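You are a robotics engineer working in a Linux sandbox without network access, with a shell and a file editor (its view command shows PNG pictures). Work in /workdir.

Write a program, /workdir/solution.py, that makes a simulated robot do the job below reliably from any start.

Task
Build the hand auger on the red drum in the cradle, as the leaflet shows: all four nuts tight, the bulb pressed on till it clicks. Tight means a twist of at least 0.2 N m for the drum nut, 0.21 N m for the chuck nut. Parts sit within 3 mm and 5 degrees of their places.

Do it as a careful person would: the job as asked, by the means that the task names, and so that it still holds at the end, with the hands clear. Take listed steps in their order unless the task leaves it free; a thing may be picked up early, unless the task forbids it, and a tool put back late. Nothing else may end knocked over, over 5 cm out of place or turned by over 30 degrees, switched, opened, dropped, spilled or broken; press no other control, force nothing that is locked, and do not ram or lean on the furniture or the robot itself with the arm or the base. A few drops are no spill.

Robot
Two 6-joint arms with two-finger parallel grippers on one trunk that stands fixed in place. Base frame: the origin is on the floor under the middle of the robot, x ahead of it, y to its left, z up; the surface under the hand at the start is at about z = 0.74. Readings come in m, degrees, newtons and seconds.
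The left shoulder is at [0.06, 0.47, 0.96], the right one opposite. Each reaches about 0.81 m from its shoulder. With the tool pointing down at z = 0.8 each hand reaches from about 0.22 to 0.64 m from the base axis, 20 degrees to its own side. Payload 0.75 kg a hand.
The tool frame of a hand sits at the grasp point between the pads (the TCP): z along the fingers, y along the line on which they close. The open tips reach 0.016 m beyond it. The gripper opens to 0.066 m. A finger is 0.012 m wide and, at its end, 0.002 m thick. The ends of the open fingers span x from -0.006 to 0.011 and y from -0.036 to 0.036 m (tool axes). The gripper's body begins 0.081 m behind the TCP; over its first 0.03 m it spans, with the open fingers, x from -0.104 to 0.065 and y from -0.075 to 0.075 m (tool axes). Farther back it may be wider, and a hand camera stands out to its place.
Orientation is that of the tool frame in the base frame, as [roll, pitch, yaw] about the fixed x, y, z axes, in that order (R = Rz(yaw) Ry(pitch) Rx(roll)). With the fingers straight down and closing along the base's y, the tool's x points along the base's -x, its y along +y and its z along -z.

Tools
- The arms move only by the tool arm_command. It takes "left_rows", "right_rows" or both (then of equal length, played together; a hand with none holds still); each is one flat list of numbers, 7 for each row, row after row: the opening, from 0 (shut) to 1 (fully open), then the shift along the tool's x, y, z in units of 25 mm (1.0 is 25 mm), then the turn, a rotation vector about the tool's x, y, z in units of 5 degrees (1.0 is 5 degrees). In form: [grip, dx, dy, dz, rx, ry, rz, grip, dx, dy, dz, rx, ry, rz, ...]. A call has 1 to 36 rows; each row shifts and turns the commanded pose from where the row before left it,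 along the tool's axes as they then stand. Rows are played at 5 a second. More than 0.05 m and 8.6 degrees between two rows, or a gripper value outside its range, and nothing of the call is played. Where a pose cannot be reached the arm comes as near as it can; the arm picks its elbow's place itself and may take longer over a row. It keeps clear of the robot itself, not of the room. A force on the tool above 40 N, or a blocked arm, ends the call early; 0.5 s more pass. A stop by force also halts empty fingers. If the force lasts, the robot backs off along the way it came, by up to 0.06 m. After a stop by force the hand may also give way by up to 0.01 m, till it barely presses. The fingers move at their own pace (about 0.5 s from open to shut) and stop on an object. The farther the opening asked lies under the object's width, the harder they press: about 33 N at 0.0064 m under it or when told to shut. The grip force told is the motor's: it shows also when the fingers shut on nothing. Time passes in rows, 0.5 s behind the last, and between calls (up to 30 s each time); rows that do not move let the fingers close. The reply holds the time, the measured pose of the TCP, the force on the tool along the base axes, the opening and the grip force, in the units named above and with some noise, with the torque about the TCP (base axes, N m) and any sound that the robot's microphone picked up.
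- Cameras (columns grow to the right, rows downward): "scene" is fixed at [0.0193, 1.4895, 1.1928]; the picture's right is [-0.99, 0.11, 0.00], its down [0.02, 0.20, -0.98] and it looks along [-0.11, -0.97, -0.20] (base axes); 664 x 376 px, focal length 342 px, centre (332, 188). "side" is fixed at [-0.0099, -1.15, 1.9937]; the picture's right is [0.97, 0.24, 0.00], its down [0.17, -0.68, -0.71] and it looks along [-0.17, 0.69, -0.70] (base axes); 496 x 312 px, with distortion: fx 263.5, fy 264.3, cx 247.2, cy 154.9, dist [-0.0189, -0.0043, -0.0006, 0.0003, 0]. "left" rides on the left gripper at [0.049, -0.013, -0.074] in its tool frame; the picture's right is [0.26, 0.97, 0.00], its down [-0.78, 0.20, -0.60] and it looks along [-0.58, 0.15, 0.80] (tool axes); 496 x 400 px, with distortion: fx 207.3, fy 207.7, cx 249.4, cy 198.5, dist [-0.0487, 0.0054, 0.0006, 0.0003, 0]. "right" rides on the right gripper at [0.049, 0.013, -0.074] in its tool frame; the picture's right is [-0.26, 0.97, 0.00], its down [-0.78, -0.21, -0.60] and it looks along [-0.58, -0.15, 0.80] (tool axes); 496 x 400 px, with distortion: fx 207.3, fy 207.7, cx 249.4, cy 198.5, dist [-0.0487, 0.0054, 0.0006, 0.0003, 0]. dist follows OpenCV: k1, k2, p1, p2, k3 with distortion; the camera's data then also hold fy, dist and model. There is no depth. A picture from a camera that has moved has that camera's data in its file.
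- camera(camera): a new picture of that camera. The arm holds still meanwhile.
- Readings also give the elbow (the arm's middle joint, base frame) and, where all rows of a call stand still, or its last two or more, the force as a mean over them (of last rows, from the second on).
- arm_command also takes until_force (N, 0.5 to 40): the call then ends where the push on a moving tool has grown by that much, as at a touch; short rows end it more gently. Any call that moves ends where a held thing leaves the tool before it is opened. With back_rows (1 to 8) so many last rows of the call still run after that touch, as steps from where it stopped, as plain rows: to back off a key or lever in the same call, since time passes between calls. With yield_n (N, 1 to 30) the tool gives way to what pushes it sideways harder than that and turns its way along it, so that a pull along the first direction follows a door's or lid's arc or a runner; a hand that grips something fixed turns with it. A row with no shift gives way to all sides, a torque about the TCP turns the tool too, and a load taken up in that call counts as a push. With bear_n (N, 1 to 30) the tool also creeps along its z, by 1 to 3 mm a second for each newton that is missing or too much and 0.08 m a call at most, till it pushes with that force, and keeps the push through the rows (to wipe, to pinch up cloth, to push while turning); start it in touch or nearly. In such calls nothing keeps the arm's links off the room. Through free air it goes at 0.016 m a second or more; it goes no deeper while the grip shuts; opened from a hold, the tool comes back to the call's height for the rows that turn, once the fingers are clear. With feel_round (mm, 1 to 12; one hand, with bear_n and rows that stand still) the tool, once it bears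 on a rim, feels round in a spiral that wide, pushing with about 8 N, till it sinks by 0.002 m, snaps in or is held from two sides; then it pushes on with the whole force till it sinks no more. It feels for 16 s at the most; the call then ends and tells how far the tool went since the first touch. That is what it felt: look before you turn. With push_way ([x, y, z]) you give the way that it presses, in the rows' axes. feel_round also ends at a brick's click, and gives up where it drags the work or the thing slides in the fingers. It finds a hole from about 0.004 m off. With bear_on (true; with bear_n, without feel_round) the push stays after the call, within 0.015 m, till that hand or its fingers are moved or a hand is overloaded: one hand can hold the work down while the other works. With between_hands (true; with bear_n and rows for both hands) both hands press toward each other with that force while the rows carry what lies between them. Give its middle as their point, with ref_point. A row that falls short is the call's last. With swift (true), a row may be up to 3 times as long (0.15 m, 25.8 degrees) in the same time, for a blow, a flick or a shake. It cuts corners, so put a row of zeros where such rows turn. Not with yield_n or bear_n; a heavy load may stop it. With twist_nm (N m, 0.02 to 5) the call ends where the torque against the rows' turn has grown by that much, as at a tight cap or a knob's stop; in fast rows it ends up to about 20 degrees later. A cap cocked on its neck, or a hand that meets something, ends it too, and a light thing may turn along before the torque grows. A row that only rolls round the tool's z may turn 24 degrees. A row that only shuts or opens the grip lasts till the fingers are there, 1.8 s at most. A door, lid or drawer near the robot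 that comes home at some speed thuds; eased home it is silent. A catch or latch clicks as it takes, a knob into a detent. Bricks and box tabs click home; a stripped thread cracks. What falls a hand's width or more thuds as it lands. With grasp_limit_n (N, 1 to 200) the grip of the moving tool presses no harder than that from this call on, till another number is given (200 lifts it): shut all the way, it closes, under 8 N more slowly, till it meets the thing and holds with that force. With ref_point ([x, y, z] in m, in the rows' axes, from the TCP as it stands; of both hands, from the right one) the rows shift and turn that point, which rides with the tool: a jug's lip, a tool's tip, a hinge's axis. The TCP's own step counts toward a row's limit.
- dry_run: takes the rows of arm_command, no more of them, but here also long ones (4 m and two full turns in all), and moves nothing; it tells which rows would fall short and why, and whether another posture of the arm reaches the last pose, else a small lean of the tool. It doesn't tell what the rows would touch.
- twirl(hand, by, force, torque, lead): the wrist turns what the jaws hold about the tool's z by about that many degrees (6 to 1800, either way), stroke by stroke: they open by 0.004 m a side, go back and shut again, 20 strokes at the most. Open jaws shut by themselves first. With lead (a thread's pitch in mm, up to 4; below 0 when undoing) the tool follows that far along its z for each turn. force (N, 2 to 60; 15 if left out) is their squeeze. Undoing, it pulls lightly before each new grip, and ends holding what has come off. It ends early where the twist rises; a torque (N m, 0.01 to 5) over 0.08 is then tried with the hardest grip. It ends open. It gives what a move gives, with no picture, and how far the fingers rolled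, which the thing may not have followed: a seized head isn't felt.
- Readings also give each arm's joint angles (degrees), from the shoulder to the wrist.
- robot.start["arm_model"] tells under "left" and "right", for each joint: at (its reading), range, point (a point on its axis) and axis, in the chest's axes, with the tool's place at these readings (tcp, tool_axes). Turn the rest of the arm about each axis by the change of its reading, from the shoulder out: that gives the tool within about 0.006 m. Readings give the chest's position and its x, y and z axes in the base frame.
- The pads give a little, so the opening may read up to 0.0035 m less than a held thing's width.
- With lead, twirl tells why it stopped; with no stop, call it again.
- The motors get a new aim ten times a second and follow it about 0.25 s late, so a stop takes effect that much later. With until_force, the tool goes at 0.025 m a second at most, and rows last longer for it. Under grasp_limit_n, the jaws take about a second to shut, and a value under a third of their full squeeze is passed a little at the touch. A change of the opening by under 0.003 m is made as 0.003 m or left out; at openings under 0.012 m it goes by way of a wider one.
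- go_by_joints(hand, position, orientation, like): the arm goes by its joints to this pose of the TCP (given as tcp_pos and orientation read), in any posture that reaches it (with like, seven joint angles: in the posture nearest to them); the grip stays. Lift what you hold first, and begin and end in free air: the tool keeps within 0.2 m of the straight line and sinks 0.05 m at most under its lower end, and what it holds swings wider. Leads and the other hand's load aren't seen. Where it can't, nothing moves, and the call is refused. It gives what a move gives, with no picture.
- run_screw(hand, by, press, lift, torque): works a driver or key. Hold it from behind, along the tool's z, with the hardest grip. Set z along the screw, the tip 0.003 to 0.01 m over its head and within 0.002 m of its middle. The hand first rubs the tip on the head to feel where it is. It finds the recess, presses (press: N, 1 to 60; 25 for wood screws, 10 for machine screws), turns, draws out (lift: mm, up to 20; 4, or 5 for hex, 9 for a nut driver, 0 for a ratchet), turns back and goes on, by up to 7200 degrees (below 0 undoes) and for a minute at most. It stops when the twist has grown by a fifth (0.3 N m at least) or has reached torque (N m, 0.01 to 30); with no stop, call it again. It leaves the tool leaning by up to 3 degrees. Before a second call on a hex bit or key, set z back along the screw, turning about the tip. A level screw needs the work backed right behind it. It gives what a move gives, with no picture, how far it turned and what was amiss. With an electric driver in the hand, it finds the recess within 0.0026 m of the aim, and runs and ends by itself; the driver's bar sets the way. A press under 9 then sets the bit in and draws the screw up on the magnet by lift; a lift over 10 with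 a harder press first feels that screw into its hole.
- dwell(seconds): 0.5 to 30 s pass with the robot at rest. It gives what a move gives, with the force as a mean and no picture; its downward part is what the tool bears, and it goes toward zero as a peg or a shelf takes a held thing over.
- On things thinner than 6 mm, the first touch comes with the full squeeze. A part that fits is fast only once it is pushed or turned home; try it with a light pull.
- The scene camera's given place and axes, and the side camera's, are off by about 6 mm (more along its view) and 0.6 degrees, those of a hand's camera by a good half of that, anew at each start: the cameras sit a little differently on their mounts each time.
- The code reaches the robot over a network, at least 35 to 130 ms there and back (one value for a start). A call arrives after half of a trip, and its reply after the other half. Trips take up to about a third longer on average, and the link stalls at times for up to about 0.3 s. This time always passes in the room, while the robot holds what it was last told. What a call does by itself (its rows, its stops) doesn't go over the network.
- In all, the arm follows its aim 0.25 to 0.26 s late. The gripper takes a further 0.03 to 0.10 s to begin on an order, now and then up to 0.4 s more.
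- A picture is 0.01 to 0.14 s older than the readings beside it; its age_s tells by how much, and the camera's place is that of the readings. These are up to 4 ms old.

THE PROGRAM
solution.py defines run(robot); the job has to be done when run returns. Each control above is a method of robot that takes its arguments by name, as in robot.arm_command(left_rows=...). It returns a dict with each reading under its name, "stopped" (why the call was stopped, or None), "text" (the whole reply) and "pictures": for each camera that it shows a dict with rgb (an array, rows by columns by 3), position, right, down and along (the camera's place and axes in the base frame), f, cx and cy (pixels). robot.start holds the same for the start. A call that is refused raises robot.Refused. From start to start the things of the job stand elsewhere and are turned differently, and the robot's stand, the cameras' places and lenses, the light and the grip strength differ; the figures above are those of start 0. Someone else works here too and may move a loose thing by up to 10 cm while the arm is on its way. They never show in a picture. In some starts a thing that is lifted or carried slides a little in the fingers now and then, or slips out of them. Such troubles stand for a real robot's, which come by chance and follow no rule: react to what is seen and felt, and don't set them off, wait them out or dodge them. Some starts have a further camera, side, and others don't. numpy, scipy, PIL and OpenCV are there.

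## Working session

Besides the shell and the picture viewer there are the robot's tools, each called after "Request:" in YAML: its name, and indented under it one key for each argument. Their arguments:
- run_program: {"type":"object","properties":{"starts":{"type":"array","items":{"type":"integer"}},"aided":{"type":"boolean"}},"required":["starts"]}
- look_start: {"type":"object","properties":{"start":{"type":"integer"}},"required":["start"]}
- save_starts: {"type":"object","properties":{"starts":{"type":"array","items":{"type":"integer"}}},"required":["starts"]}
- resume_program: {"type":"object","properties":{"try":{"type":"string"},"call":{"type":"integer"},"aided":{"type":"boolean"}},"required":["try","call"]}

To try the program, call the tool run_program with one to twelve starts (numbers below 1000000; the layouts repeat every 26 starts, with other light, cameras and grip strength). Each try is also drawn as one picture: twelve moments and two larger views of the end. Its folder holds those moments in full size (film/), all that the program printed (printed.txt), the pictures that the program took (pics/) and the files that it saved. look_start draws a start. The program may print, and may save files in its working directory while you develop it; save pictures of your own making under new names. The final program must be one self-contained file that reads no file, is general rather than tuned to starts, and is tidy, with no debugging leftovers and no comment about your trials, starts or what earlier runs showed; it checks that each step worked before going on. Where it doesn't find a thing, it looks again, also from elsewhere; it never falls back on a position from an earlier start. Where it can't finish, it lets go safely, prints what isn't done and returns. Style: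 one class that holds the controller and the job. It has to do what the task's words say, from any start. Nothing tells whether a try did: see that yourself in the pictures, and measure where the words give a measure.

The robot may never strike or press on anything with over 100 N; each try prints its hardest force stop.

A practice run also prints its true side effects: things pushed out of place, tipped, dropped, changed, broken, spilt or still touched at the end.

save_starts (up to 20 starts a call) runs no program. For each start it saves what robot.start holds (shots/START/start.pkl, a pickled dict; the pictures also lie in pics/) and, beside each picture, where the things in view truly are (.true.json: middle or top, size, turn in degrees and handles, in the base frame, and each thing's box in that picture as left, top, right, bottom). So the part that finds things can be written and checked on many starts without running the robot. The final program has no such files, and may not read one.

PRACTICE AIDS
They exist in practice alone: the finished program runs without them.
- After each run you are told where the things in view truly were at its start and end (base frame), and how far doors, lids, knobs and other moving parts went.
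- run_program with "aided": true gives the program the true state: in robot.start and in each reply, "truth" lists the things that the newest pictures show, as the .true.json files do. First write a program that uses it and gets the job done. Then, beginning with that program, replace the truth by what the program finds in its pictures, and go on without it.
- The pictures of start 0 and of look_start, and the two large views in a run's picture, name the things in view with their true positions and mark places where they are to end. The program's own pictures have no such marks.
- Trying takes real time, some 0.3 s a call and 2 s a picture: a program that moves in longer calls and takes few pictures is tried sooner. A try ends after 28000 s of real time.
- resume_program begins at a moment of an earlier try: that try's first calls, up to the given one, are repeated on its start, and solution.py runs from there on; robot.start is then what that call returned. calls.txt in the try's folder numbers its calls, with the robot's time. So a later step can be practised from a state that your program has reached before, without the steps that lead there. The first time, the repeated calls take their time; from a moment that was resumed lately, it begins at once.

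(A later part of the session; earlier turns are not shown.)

View /workdir/runs/049_start36/film.png

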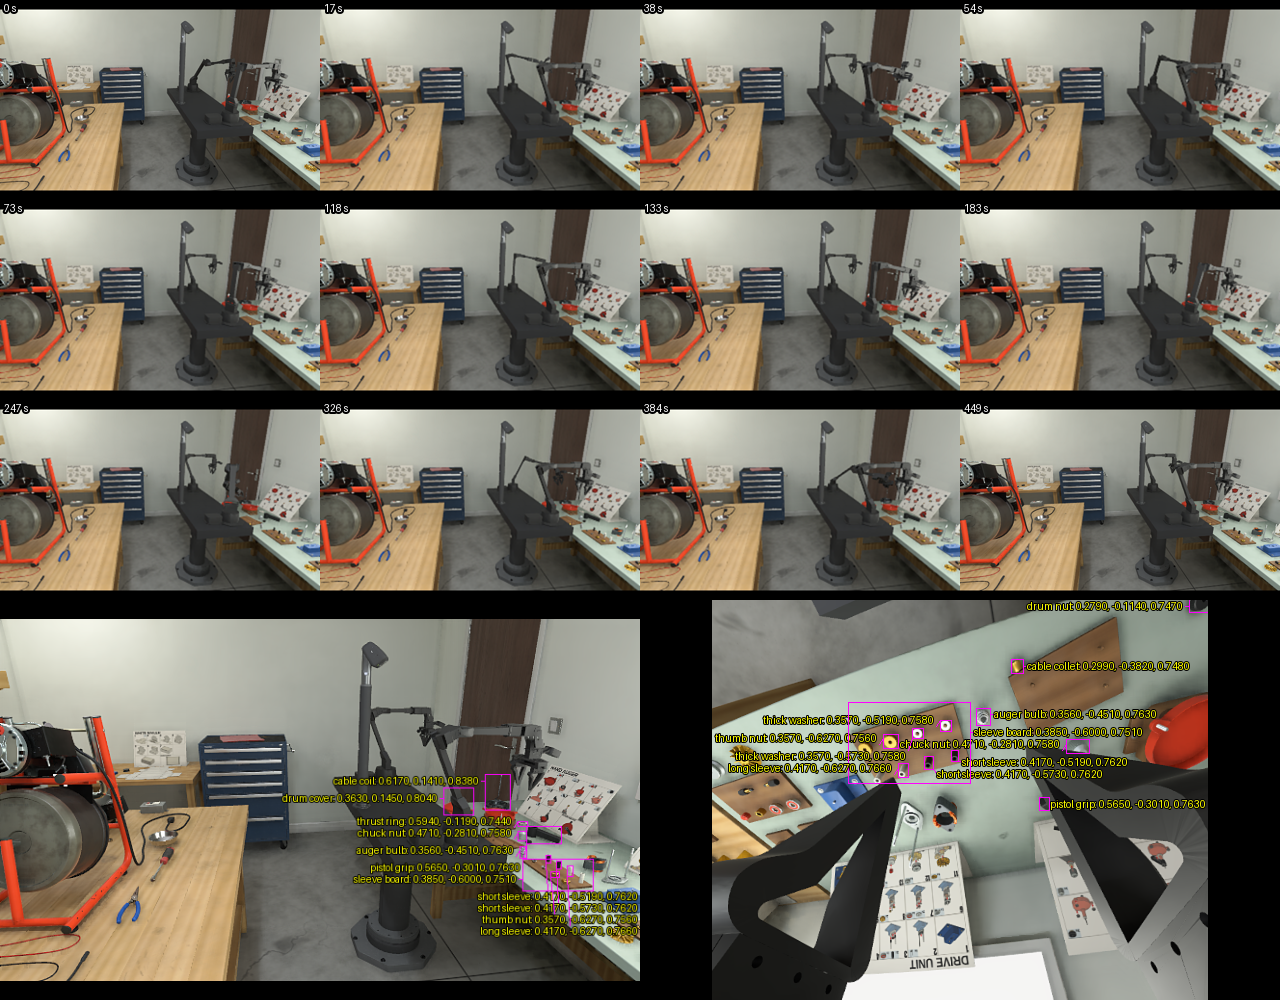

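```bash
cd /workdir; ls; ls dev; wc -l dev/*.py; cat dev/mk.sh; cat dev/e15.py
```

```text
dev
old
pics
runs
shots
solution.py
start0
tmp
__pycache__
base.py
dbg.py
e1.py
e10.py
e11.py
e12.py
e13.py
e14.py
e15.py
e2.py
e3.py
e4.py
e5.py
e6.py
e7.py
e8.py
e9.py
full.py
geo.py
hand.py
harness.py
harness_old.py
job_0.py
job_1.py
job_2.py
job_3.py
job_4.py
job_5.py
kin.py
lib.py
mk.sh
scan.py
shapefit.py
shapes.py
sight.py
space.py
t1.py
    74 dev/base.py
    34 dev/dbg.py
    27 dev/e1.py
    17 dev/e10.py
    18 dev/e11.py
     8 dev/e12.py
    26 dev/e13.py
    54 dev/e14.py
     2 dev/e15.py
    18 dev/e2.py
    16 dev/e3.py
    15 dev/e4.py
    20 dev/e5.py
    29 dev/e6.py
     9 dev/e7.py
    21 dev/e8.py
    20 dev/e9.py
  2048 dev/full.py
   310 dev/geo.py
    84 dev/hand.py
   123 dev/harness.py
   211 dev/harness_old.py
   327 dev/job_0.py
   236 dev/job_1.py
   254 dev/job_2.py
   175 dev/job_3.py
   105 dev/job_4.py
    72 dev/job_5.py
    75 dev/kin.py
   879 dev/lib.py
   223 dev/scan.py
    45 dev/shapefit.py
   123 dev/shapes.py
    29 dev/sight.py
    35 dev/space.py
    59 dev/t1.py
  5821 total
#!/bin/sh
cd /workdir/dev
cat geo.py kin.py hand.py space.py shapes.py sight.py scan.py > lib.py
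cat lib.py job_*.py > full.py
if [ -n "$1" ]; then cat full.py harness.py $1 > ../solution.py; fi
def begin(robot): return Dev(robot)
def main(j): j.run()
```

```bash
cd /workdir; cat dev/job_0.py
```

```text
# ---------------------------------------------------------------- the job

OFFSET_SPREAD = np.array([1.5, 1.5, 2, 3, 3, 3, 0.006, 0.006, 0.006, 0.25, 0.25, 0.25])


class Trouble(Exception):
    """A step that did not work out."""


class Job:
    """The controller of the two arms and the steps of building the auger."""

    def __init__(self, robot):
        self.robot = robot
        self.arms = [Bag(name=name, side=side, shoulder=np.array([0.06, 0.47 * side, 0.96]), grip=1.0, way=np.zeros(6),
                         offsets=np.zeros(12), held=None, parked=False) for name, side in (('left', 1), ('right', -1))]
        self.parts = [Bag(kind=step.kind, step=step, place=None, seat=None) for step in STEPS]
        self.drum = Bag(kind=DRUM, place=None, seat=np.eye(4))
        self.sightings, self.clutter, self.table, self.boards = [], bare_space(), None, None
        self.sense(robot.start)
        for arm in self.arms:
            self.reckon(arm)
            arm.mount = inverse(forward(arm, arm.q)) @ make_view(robot.start['pictures'][arm.name]).pose

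    # ------------------------------------------------------------ moving

    def sense(self, reply):
        self.reply = reply
        for arm in self.arms:
            rotation = Rotation.from_euler('xyz', reply[arm.name + '_orientation'], degrees=True).as_matrix()
            arm.q = backward(arm, pose(reply[arm.name + '_tcp_pos'], rotation))
            arm.opening = reply[arm.name + '_opening']

    @staticmethod
    def tool(arm, q=None, offsets=None):
        """Where the tool truly is at some joint readings, by default the present ones."""
        offsets = arm.offsets if offsets is None else offsets
        return pose(offsets[6:9]) @ forward(arm, (arm.q if q is None else q) + offsets[:6])

    def eye(self, arm, q=None, offsets=None):
        offsets = arm.offsets if offsets is None else offsets
        return self.tool(arm, q, offsets) @ pose(rotation=spin(offsets[9:])) @ arm.mount

    @staticmethod
    def joints(arm, tool, slack=0.005):
        """The joint readings that put the tool at a pose, drawn in by up to some slack where reach demands that; else None."""
        inward = unit((arm.shoulder - tool[:3, 3]) * [1, 1, 0])
        for back in slack * np.linspace(0, 1, 15) ** 2:
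            q = backward(arm, pose(back * inward - arm.offsets[6:9]) @ tool) - arm.offsets[:6]
            if (LOWEST < q).all() and (q < HIGHEST).all():
                return q
        return None

    @staticmethod
    def lead(arm, q, way, push=0.0):
        """How far the joints' aims must lie beyond their places, against weight and friction and to push with a force."""
        levers = np.degrees(jacobian(arm, q)[:3])
        load = levers.T @ (UP * (arm.held.kind.weight if arm.held else 0) + push)
        return levers[2] * SAG + (load + way * np.maximum(FRICTION + 0.2 * load * np.sign(levers[2]), 0)) / STIFFNESS

    def reckon(self, arm):
        """Finds the joints' aims from the motors' torques, after a call that has moved them by itself."""
        force, torque = (np.array(self.reply[arm.name + name]) for name in ('_force', '_ft_torque'))
        slope = jacobian(arm, arm.q, (0, 0, -HAND))
        torques = -np.r_[np.degrees(slope[:3, :3]).T @ force, slope[3:, 3:].T @ torque]
        arm.aim = arm.q + np.degrees(jacobian(arm, arm.q)[2]) * SAG + (torques - IDLE_TORQUE) / STIFFNESS
        arm.way = np.zeros(6)

    def play(self, arm, aims, **options):
        """Sends aims for the joints as rows; tells whether all of them were played."""
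        rows, last = [], arm.aim
        for aim in aims:
            distance, angle = apart(forward(arm, last), forward(arm, aim))
            stages = np.linspace(last, aim, int(max(distance / 0.04, angle / 7.5)) + 2)
            for a, b in zip(stages, stages[1:]):
                step = inverse(forward(arm, a)) @ forward(arm, b)
                rows.append([arm.grip, *step[:3, 3] / 0.025, *spin_of(step[:3, :3]) / 5])
            last = aim
        arm.aim = last
        for first in range(0, len(rows), 36):
            flat = [float(value) for row in rows[first:first + 36] for value in row]
            self.sense(self.robot.arm_command(**{arm.name + '_rows': flat}, **options))
            if self.reply['stopped']:
                self.reckon(arm)
            if arm.held and (arm.opening < 0.5 * arm.held.hold.width or 'left the tool' in (self.reply['stopped'] or '')):
                thing, arm.held = arm.held, None
                thing.place = None
                raise Trouble(f'the {thing.kind.name} slipped out of the fingers')
            if self.reply['stopped']:
                return False
        return True

    def drive(self, arm, steps, rest=0, **options):
        """Plays steps of joint readings and pushes; a row before each turning back takes up the big joints' friction."""
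        aims, last = [], arm.q
        for q, push in steps:
            if q is None:
                raise Trouble('a way is out of reach')
            if abs(q - last).max() > 1e-6:
                way = np.tanh((q - last) / ONSET)
                if abs(way - arm.way)[1:3].max() > 0.6:
                    aims.append(last + self.lead(arm, last, way, push))
                arm.way = way
            aims.append(q + self.lead(arm, q, arm.way, push))
            last = q
        return self.play(arm, aims + aims[-1:] * rest, **options)

    def follow(self, arm, path, pace=0.03, rest=1, gain=0.7):
        """Leads the arm through joint readings, by pace metres a row at the most."""
        stages = [arm.q]
        for q in path:
            distance, angle = apart(forward(arm, stages[-1]), forward(arm, q))
            count = int(max(distance / pace, angle / 6.5, abs(q - stages[-1]).max() / 6.5)) + 1
            stages += list(np.linspace(stages[-1], q, count + 1)[1:])
        done = self.drive(arm, [(q, 0.0) for q in stages[1:]], rest)
        if done:
            self.rebase(arm, stages[-1], gain)
        return done

    @staticmethod
    def rebase(arm, q, gain):
        """Puts part of the joints' distance from q down to their aims not being where they were thought to be."""
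        arm.aim = arm.aim + gain * (arm.q - q)

    def straight(self, arm, start, end, step=0.02):
        """Joint readings along a straight line of the tool."""
        distance, angle = apart(start, end)
        count = int(max(distance / step, angle / 6)) + 1
        path = [self.joints(arm, between(start, end, (k + 1) / count)) for k in range(count)]
        if any(q is None for q in path):
            raise Trouble('a straight way is out of reach')
        return path

    def line(self, arm, tool, pace=0.02):
        return self.follow(arm, self.straight(arm, self.tool(arm), tool, pace), 1.1 * pace)

    def lift(self, arm, rise, pace=0.012):
        """Takes the tool straight up, drawn in as far as reach demands."""
        path = [self.joints(arm, pose(UP * z) @ self.tool(arm), 0.05) for z in np.linspace(0, rise, 2 + int(rise / pace))[1:]]
        self.follow(arm, [q for q in path if q is not None], 1.1 * pace)

    def miss(self, arm, tool, point):
        """The shift of a point of the tool, and the turn, that lead to a pose."""
        now = self.tool(arm)
        return np.r_[carry(tool, point) - carry(now, point), spin_of(tool[:3, :3] @ now[:3, :3].T)]

    def trim(self, arm, tool, point, upright=0.3, turning=(0.5, 0.5, 0.5), push=0.0):
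        """One fine move toward a pose; the shoulder, whose friction is large, turns back only where it must."""
        weights = np.r_[1 / MM, 1 / MM, upright / MM, turning]
        slope, miss = jacobian(arm, arm.q + arm.offsets[:6], point) * weights[:, None], self.miss(arm, tool, point) * weights
        step, spared = (np.linalg.solve(slope.T @ slope + np.diag(reluctance), slope.T @ miss)
                        for reluctance in ([0.1] * 6, [0.1, 1e6, 0.1, 0.1, 0.1, 0.1]))
        way = np.tanh(step / ONSET)
        if step[1] * arm.way[1] <= 0 and np.linalg.norm(miss - slope @ spared) < 1:
            step, way = spared, np.tanh(spared / ONSET)
            way[1] = 0.5 * np.sign(arm.way[1])
        q, arm.way = arm.q + step, way
        self.play(arm, [q + self.lead(arm, q, way, push)] * 2)
        return q

    def settle(self, arm, tool, point=PAD, across=0.5 * MM, along=1.5 * MM, tries=5, **options):
        """Corrects the arm in free air till a point of the tool is at its place; tells how far off it is sideways."""
        for attempt in range(tries):
            self.rebase(arm, self.trim(arm, tool, point, 0.7 * across / along, **options), 0.4)
            miss = self.miss(arm, tool, point)
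            if np.hypot(*miss[:2]) < across and abs(miss[2]) < along:
                break
        return np.hypot(*miss[:2])

    def set_grip(self, arm, opening, rows=2):
        """Opens or shuts the fingers to a width in metres; with no rows, that happens in the next move."""
        arm.grip = float(np.clip(opening / OPENING, 0, 1))
        self.play(arm, [arm.aim] * rows)

    # ------------------------------------------------------------ keeping clear

    @property
    def things(self):
        """The drum and the parts whose places are known."""
        return [thing for thing in (self.drum, *self.parts) if thing.place is not None]

    def space(self, but=(), hand=None):
        """A grid of distances from the clutter, from the known things but some, and from a hand."""
        space = self.clutter.copy()
        for thing in self.things:
            if not any(thing is spared for spared in (*but, *(arm.held for arm in self.arms))):
                stamp(space, posts_of(thing.kind, thing.place))
        if hand and not hand.parked:
            stamp(space, [(x, y, radius, 0, z + radius)
                          for (x, y, z), radius in zip(carry(self.tool(hand), HAND_BALLS[:, :3]), HAND_BALLS[:, 3])])
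        return space

    def other(self, arm):
        return self.arms[arm.side > 0]

    def room(self, arm, tools, body, space):
        """How clear some points of the tool, and the forearm, are at each of some poses."""
        swings = np.nan_to_num(backward(arm, pose(-arm.offsets[6:9]) @ tools)[:, :2])
        elbows = arm.shoulder + Rotation.from_euler('ZY', swings, degrees=True).apply(UPPER_ARM)
        forearms = np.linspace(elbows, tools[:, :3, 3] - HAND * tools[:, :3, 2], 15, axis=1)
        return np.minimum(clearance(space, tools, body), gaps(space, forearms).min(1) - FOREARM_RADIUS)

    @staticmethod
    def body(arm):
        """Points on the hand and on what it holds, in the tool's frame."""
        if not arm.held:
            return hand_points(arm.side, max(arm.opening, arm.grip * OPENING))
        return np.vstack([hand_points(arm.side, arm.opening), carry(arm.held.grasp, post_points(arm.held.kind.posts))])

    def route(self, arm, goal):
        """Joint readings at the corners of the lowest clear way to a pose, or of the least tight one."""
        ends, body, space = np.array([self.tool(arm), goal]), self.body(arm), self.space(hand=self.other(arm))
        rooms, best = self.room(arm, ends, body, space), (np.inf, None)
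        for height in np.r_[0, np.arange(ends[:, 2, 3].min() + 0.03, 1.25, 0.03)]:
            corners = [self.joints(arm, pose(UP * (height - end[2, 3])) @ end, 0.2) for end in ends if end[2, 3] < height]
            corners = [arm.q] + [q for q in corners if q is not None] + [self.joints(arm, goal)]
            tools = np.array([self.tool(arm, q) for a, b in zip(corners, corners[1:])
                              for q in np.linspace(a, b, 2 + int((abs(b - a) / [2, 2, 2, 4, 4, 6]).max()))[1:]])
            away = tools[:, None, :3, 3] - ends[:, :3, 3]
            need = np.minimum((rooms - MM + 0.2 * np.linalg.norm(away, axis=2)).min(1), 0.025)
            floor = np.minimum(TABLE - 0.02 + 1.5 * np.linalg.norm(away[..., :2], axis=2).min(1), 0.83)
            lowest = (tools[:, 2, :3] @ body.T).min(1) + tools[:, 2, 3]
            short = np.maximum(need - self.room(arm, tools, body, space), floor - lowest).max()
            if short < best[0]:
                best = short, corners[1:]
            if short <= 0:
                break
        return best[1]

    def travel(self, arm, goal, pace=0.035, alone=True):
        """Takes the tool to a pose; unless it is to stay, the other arm first gets out of the way."""
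        if self.joints(arm, goal) is None:
            raise Trouble('a place is out of reach')
        if alone:
            self.park(self.other(arm))
        arm.parked = False
        for _ in range(3):
            if self.follow(arm, self.route(arm, goal), pace) and apart(self.tool(arm), goal)[0] < 0.02:
                return
        raise Trouble('the arm does not get where it should')

    def park(self, arm):
        if not arm.parked:
            self.travel(arm, pose([0.3, 0.47 * arm.side, 1.05], attitude(0, 0)), alone=False)
            arm.parked = True

    # ------------------------------------------------------------ looking

    def look(self, arm):
        view = make_view(self.robot.camera(camera=arm.name)['pictures'][arm.name])
        view.arm, view.q, view.opening, view.pose = arm, arm.q, arm.opening, self.eye(arm)
        view.mount = inverse(self.tool(arm)) @ view.pose
        view.screens = list(zip(FINGERS, finger_places(arm.mount, arm.opening)))
        return view

    def gauge_camera(self, arm):
        """Finds how the camera sits on the hand, from the fingers seen against the wall."""
        best = 0.0, arm.mount
        for azimuth, tilt in ((0, 70), (-25, 60), (15, 45)):
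            self.travel(arm, pose([0.45, 0.3 * arm.side, 1.1], attitude(azimuth * arm.side, tilt)))
            views = []
            for opening in (OPENING, 0.033, 0.016):
                self.set_grip(arm, opening)
                views.append(self.look(arm))
            self.set_grip(arm, OPENING)
            mount, score = fit_mount(views, arm.mount)
            best = max(best, (score, mount), key=lambda pair: pair[0])
            if score > 0.85:
                break
        arm.mount = best[1]

    def vantage(self, arm, target, swing, tilt, roll, spot, space):
        """A clear tool pose that has a target at a spot of the tool's frame, or farther along the camera's ray through it."""
        rotation, body = attitude(heading(target - arm.shoulder) + swing, tilt, roll), hand_points(arm.side, OPENING)
        for farther in np.arange(1, 2.5, 0.1):
            tool = pose(target - rotation @ (arm.mount[:3, 3] + farther * (spot - arm.mount[:3, 3])), rotation)
            q = self.joints(arm, tool)
            if q is not None and 28 < q[2] < 135 and self.room(arm, tool[None], body, space)[0] > 0.02:
                return tool
        return None

    def look_from(self, arm, tool):
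        """A picture from a pose, with the fingers open."""
        self.set_grip(arm, OPENING, 0)
        self.travel(arm, tool)
        return self.look(arm)

    def sight_drum(self, view, reach, yaws):
        """Adds a view of the drum to the sightings; tells whether it shows the drum well."""
        found = sight(view, DRUM.shape, inverse(self.eye(view.arm, view.q)) @ self.drum.place, reach, yaws)
        if found.score < 0.55:
            return False
        noise = 4 * found.covariance + np.diag(np.array([0.3 * MM] * 3 + [0.1] * 3) ** 2)
        self.sightings.append(Bag(arm=view.arm, q=view.q, place=found.place, weight=np.linalg.inv(np.linalg.cholesky(noise))))
        self.reconcile()
        return True

    def reconcile(self):
        """Finds the joints' offsets and the drum's place that best explain all sightings of the drum."""
        def misfit(x):
            drum = pose(x[24:27], turn('z', x[27]))
            rows = [x[:24] / np.tile(OFFSET_SPREAD, 2), [(x[26] - RIM) / 0.002]]
            for seen in self.sightings:
                place = inverse(self.eye(seen.arm, seen.q, x[:12] if seen.arm.side > 0 else x[12:24])) @ drum
                change = cv2.Rodrigues(place[:3, :3] @ seen.place[:3, :3].T)[0].ravel()
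                rows.append(seen.weight @ np.r_[(place - seen.place)[:3, 3], np.degrees(change)])
            return np.concatenate(rows)

        start = np.r_[self.arms[0].offsets, self.arms[1].offsets, self.drum.place[:3, 3], heading(self.drum.place[:3, 0])]
        scale = np.r_[OFFSET_SPREAD, OFFSET_SPREAD, 0.006, 0.006, 0.006, 2]
        x = least_squares(misfit, start, x_scale=scale, loss='soft_l1', f_scale=2, max_nfev=8).x
        self.arms[0].offsets, self.arms[1].offsets, self.drum.place = x[:12], x[12:24], pose(x[24:27], turn('z', x[27]))

    def gauge_arm(self, arm):
        """Looks at the drum from many sides, to learn how the arm's readings are off; tells the views."""
        count, views = 0, []
        for swing, tilt, roll in ((0, 25, 0), (0, 10, 40), (35, 35, 0), (45, 55, 15), (0, 55, 0), (-45, 55, -15),
                                  (-35, 35, 0), (0, 15, -45), (0, 40, 0)):
            tool = self.vantage(arm, self.drum.place[:3, 3], swing, tilt, roll, np.array([0.005, 0, 0.14]), self.space())
            if tool is not None:
                views.append(self.look_from(arm, tool))
                count += self.sight_drum(views[-1], 40 if count < 2 else 15, np.arange(-12, 13, 4) if count < 2 else (-4, 0, 4))
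        if count < 3:
            raise Trouble('the drum is not seen well enough')
        return views
```

```bash
cd /workdir; cat dev/job_1.py
```

```text
    # ------------------------------------------------------------ choosing grasps

    def stance(self, arm, paths, opening, space, tips=0.5 * MM):
        """The cost of taking the tool through each of some rows of poses; it is endless where that cannot be done."""
        tools, points = paths.reshape(-1, 4, 4), hand_points(arm.side, opening)
        strains = strain(backward(arm, pose(-arm.offsets[6:9]) @ tools) - arm.offsets[:6])
        costs, tip = strains.reshape(paths.shape[:2]).max(1), points[:, 2] >= -0.005
        for part, least, enough, price in ((points[~tip][::30], 2.5 * MM, 0, 0), (points[tip], tips, 0.004, 100),
                                           (points[~tip], 2.5 * MM, 0.014, 130)):
            some = np.flatnonzero(costs < np.inf)
            if len(some):
                room = self.room(arm, paths[some].reshape(-1, 4, 4), part, space).reshape(len(some), -1).min(1)
                costs[some] += np.where(room < least, np.inf, price * np.maximum(enough - room, 0))
        return costs

    def grasp_costs(self, arm, way, places, wanted, space, margin=MARGIN):
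        """The cost of each wanted grasp, by tilt and azimuth in the part's frame, for holding a part at all of some places."""
        wanted = wanted & way.clear & (abs((places[0] @ way.tools)[..., 2, 1]) < 0.2)
        costs = np.full(wanted.shape, np.inf)
        costs[wanted] = self.stance(arm, np.array(places) @ way.tools[wanted][:, None], way.width + margin, space)
        return costs

    def table_costs(self, way, place, wanted, space):
        """The grasp costs of both arms for a part on the table."""
        places = [pose(UP * rise) @ place for rise in (0, HOVER / 2, HOVER)]
        return np.array([self.grasp_costs(arm, way, places, mask, space) for arm, mask in zip(self.arms, wanted)])

    def best_move(self, thing, way, starts, ends, target):
        """The cheapest arm and grasp for taking a part to a target, given the grasp costs at both ends."""
        later = (ends[:, :, None, :] + target.spin_cost(AZIMUTHS[None, :] - AZIMUTHS[:, None])).min(3)
        costs = starts + later + abs(TILTS - thing.kind.tilt)[:, None] / 30
        side, i, k = np.unravel_index(costs.argmin(), costs.shape)
        return Bag(cost=costs.min(), arm=self.arms[side], way=way, grasp=way.tools[i, k], target=target)

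    def plan(self, thing, goal, direct=True):
        """The best next move that takes a part toward a goal: straight there, or to a better place on the table."""
        holds, space = thing.kind.holds, self.space([thing])
        ends = np.array([self.grasp_costs(arm, holds[0], goal.places, USUAL[0], space, 0.004) for arm in self.arms])
        starts = [self.table_costs(way, thing.place, [True, True], space) for way in holds]
        best = self.best_move(thing, holds[0], starts[0], ends if direct else ends + np.inf, goal)
        for place in self.resting_places(thing, space) if best.cost > 4.5 and np.min(starts) < np.inf else ():
            rest = self.goal(thing, place, 0.0, HOVER)
            onward = self.best_move(thing, holds[0], self.table_costs(holds[0], place, USUAL | (not upright(place)), space), ends, goal)
            for way, start in zip(holds, starts):
                wanted = (start < np.inf).any(2, keepdims=True)
                move = self.best_move(thing, way, start, self.table_costs(way, place, wanted, space), rest)
                move.cost += min(onward.cost, 30) + 2 + (way is not holds[0]) + bool(way.aside)
                best = min(best, move, key=lambda option: option.cost)
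            if best.cost < np.min(starts) + 5.5:
                break
        if best.cost == np.inf:
            raise Trouble(f'there is no way to grip the {thing.kind.name}')
        return best

    @staticmethod
    def goal(thing, place, low, high, free=False):
        """A place for a part, reached from between two heights above it; a free part may be turned there afterwards."""
        period = thing.kind.period if upright(place) else 360

        def spin_cost(turned):
            off = abs(wrap(turned, period or 5))
            return np.where(off < 2.5, 0.0, 1 + off / 35 if free else np.inf)

        return Bag(place=place, places=[pose(UP * rise) @ place for rise in (low, high)], spin_cost=spin_cost)

    def resting_places(self, thing, space):
        """Clear places on the table where both hands get at a part, the best first."""
        radius = thing.kind.posts[0, 2]
        inland = (distance_transform_edt(self.table) * GRID_STEP > radius + 0.03) & (SPOTS[..., 0] > 0.28)
        spots = SPOTS[::5, ::5][inland[::5, ::5]] + UP * TABLE
        room = gaps(space, spots) - radius
        far = np.max([np.linalg.norm((spots - arm.shoulder)[:, :2], axis=1) for arm in self.arms], 0)
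        chosen = []
        for k in np.argsort(10 * np.maximum(far, 0.52) - 30 * room):
            if room[k] > 0.022 and far[k] < 0.75 and len(chosen) < 4 and all(np.linalg.norm(spots[k] - other) > 0.05 for other in chosen):
                chosen.append(spots[k])
        yaws = (-60, 120, -30, 150, 60, -120, 0, 180, 90, -90) if thing.kind.period == 360 else (0,)
        places = [pose(spot, turn('z', yaw)) for spot in chosen for yaw in yaws]
        if not upright(thing.place):
            places += [pose(spot + UP * radius, turn('z', yaw) @ turn('y', 90)) for spot in chosen[:2] for yaw in (140, -40, -140)]
        return [place for place in places if gaps(space, carry(place, post_points(thing.kind.posts))).min() > 0.011]

    # ------------------------------------------------------------ handling parts

    @staticmethod
    def confirm(thing, views, reach, least):
        """Fits a part's place to the views of the hand that is about to grip it; tells whether the last one shows it there."""
        found = refine(thing.kind, thing.place, views, reach)
        if found.scores[-1] > least:
            thing.place = found.place
        return found.scores[-1] > least

    @staticmethod
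    def regrasped(thing, change):
        """The motion, in the tool's frame, of a held part that shifts and turns between the pads."""
        pivot = pose(thing.hold.pad)
        return nudged(pivot, change) @ inverse(pivot)

    def gauge_grasp(self, arm):
        """Fits how the held part sits in the fingers, also where it has slid, swung or spun in them; tells how far it has."""
        view, thing = self.look(arm), arm.held
        shape, eye, down = thing.kind.shape, inverse(view.mount), -self.tool(arm)[2, :3] * [1, 0, 1]

        def fitted(grasp):
            found = fit(lambda x: [(view, shape, eye @ self.regrasped(thing, x) @ grasp, view.screens)],
                        [1.5 * MM, 0.5 * MM, 1.5 * MM, 0.7, 1.5, 0.7], (5, 4, 3, 2, 1.5, 1.5))
            return Bag(score=found.score, grasp=self.regrasped(thing, found.x) @ grasp)

        def bettered(best, guesses, gain):
            guesses.sort(key=lambda grasp: -edge_score(view, contour(view, shape, eye @ grasp, view.screens, 4)))
            other = max(map(fitted, guesses[:3]), key=lambda found: found.score)
            return other if other.score > best.score + gain else best

        best = fitted(thing.grasp)
        if best.score < 0.75:
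            best = bettered(best, [self.regrasped(thing, np.r_[down * slide, 0, swing, 0]) @ thing.grasp
                                   for slide in np.arange(0, 0.03, 0.002) for swing in range(-20, 21, 4)], 0.06)
        if thing.kind.period:
            best = bettered(best, [best.grasp @ pose(rotation=turn('z', yaw)) for yaw in np.arange(-15, 16, 1.5)], 0.02)
        pad, angle = carry(inverse(thing.grasp), thing.hold.pad), apart(thing.grasp, best.grasp)[1]
        thing.grasp, thing.fit = best.grasp, best
        return np.linalg.norm(carry(best.grasp, pad) - thing.hold.pad) + angle * MM

    def pick(self, thing, move, least):
        """Grips a part and lifts it; tells whether it was still where it had been seen, by some least score of its edges."""
        arm, way, grasp = move.arm, move.way, move.grasp
        self.park(self.other(arm))
        self.set_grip(arm, way.width + MARGIN, 0)
        self.travel(arm, pose(UP * HOVER) @ thing.place @ grasp)
        views = [self.look(arm)]
        if not self.confirm(thing, views, 0.007, least):
            return False
        self.line(arm, pose(UP * (0.008 if way.aside else 0.004)) @ thing.place @ grasp, 0.01)
        views.append(self.look(arm))
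        if not self.confirm(thing, views, 0.003, least):
            self.lift(arm, HOVER)
            return False
        self.settle(arm, thing.place @ grasp, way.pad, MM, MM, 4)
        thing.hold, thing.grasp = way, inverse(self.tool(arm)) @ thing.place
        thing.grasp[1, 3] -= carry(thing.grasp @ grasp, way.pad)[1]
        self.set_grip(arm, 0, 4)
        if abs(arm.opening - way.width + MM) < 0.004:
            arm.held = thing
        else:
            self.set_grip(arm, way.width + MARGIN)
        self.lift(arm, 0.03, 0.008)
        if arm.held and self.gauge_grasp(arm) > 0.012:
            self.put_back(arm)
        return bool(arm.held)

    def bring(self, arm, goal):
        """Carries the held part to above a goal, turned as suits the arm; tells by how much it is turned."""
        thing, turns = arm.held, pose(rotation=np.array([turn('z', azimuth) for azimuth in AZIMUTHS]))
        for _ in range(3):
            paths = np.array(goal.places) @ (turns @ inverse(thing.grasp))[:, None]
            costs = goal.spin_cost(AZIMUTHS) + self.stance(arm, paths, thing.hold.width + 0.004, self.space(), -2 * MM)
            if costs.min() == np.inf:
                break
            self.travel(arm, paths[costs.argmin(), 1], 0.028)
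            if self.gauge_grasp(arm) < 0.006:
                return turns[costs.argmin()]
        raise Trouble(f'the {thing.kind.name} sits badly in the fingers')

    def lower(self, arm, goal, point, stage=0.015):
        """Lowers the tool upright onto a pose in stages; tells how far above it something stopped it."""
        above = -self.miss(arm, goal, point)[2]
        while above > MM:
            aim = above - stage if above > 1.3 * stage else 0
            path = self.straight(arm, pose(UP * above) @ goal, pose(UP * aim) @ goal, stage / 3)
            self.follow(arm, path, gain=0)
            start, above = above, -self.miss(arm, goal, point)[2]
            if aim == 0 or above - aim > max(4 * MM, 0.4 * (start - aim)):
                break
            self.rebase(arm, path[-1], 0.5)
        return above

    def release(self, arm, place, margin=0.008):
        """Lets go of the held part, which is now at a place, and lifts the hand off it."""
        thing, arm.held = arm.held, None
        thing.place = place
        self.drive(arm, [(arm.q, 0.0)])
        self.set_grip(arm, thing.hold.width + margin)
        self.lift(arm, 0.035)

    def set_down(self, arm, goal):
        """Stands the held part on the table."""
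        place = goal.place @ self.bring(arm, goal)
        self.lower(arm, pose(-UP * 0.007) @ place @ inverse(arm.held.grasp), arm.held.hold.pad, 0.012)
        self.release(arm, place)

    def put_back(self, arm):
        """Stands the held part where it was taken from, or else in another clear place."""
        thing = arm.held
        for place in [thing.place] + self.resting_places(thing, self.space()):
            try:
                return self.set_down(arm, self.goal(thing, place, 0.0, HOVER))
            except Trouble:
                if not arm.held:
                    raise
        place = self.tool(arm) @ thing.grasp
        self.travel(arm, pose(thing.place[:3, 3] + UP * HOVER - place[:3, 3]) @ self.tool(arm), 0.028)
        self.lower(arm, pose(-UP * (HOVER + 0.007)) @ self.tool(arm), thing.hold.pad, 0.012)
        return self.release(arm, thing.place)

    def fetch(self, thing, goal, direct=True):
        """Gets a part into the fingers of an arm that can take it to a goal, by way of the table where it must.

        If it is not to go there directly, it is only moved to a better place.
        """
        for attempt in range(7):
            self.find(thing)
            move = self.plan(thing, goal, direct)
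            if self.pick(thing, move, 0.8 * thing.kind.least / (1 + attempt / 3)):
                if move.target is not goal:
                    self.set_down(move.arm, move.target)
                if move.target is goal or not direct:
                    return move.arm
        raise Trouble(f'the {thing.kind.name} could not be picked up')

    def hemmed_in(self, thing, earlier):
        """Whether a part will be hard to grip once some earlier ones are built in."""
        space = self.space([thing, *earlier])
        for part in earlier:
            stamp(space, posts_of(part.kind, self.drum.place @ part.step.seat))
        return self.table_costs(thing.kind.holds[0], thing.place, [True, True], space).min() > 4

    def gather(self):
        """Moves the small parts that will be hard to get at later to better places, as far as that can be done now."""
        loose = [thing for thing in self.parts if thing.seat is None]
        for k, thing in enumerate(loose):
            if thing.kind.bulk < COIL.bulk and thing.place is not None and self.hemmed_in(thing, loose[:k]):
                try:
                    self.fetch(thing, self.target(thing), False)
                except Trouble:
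                    self.recover()
```

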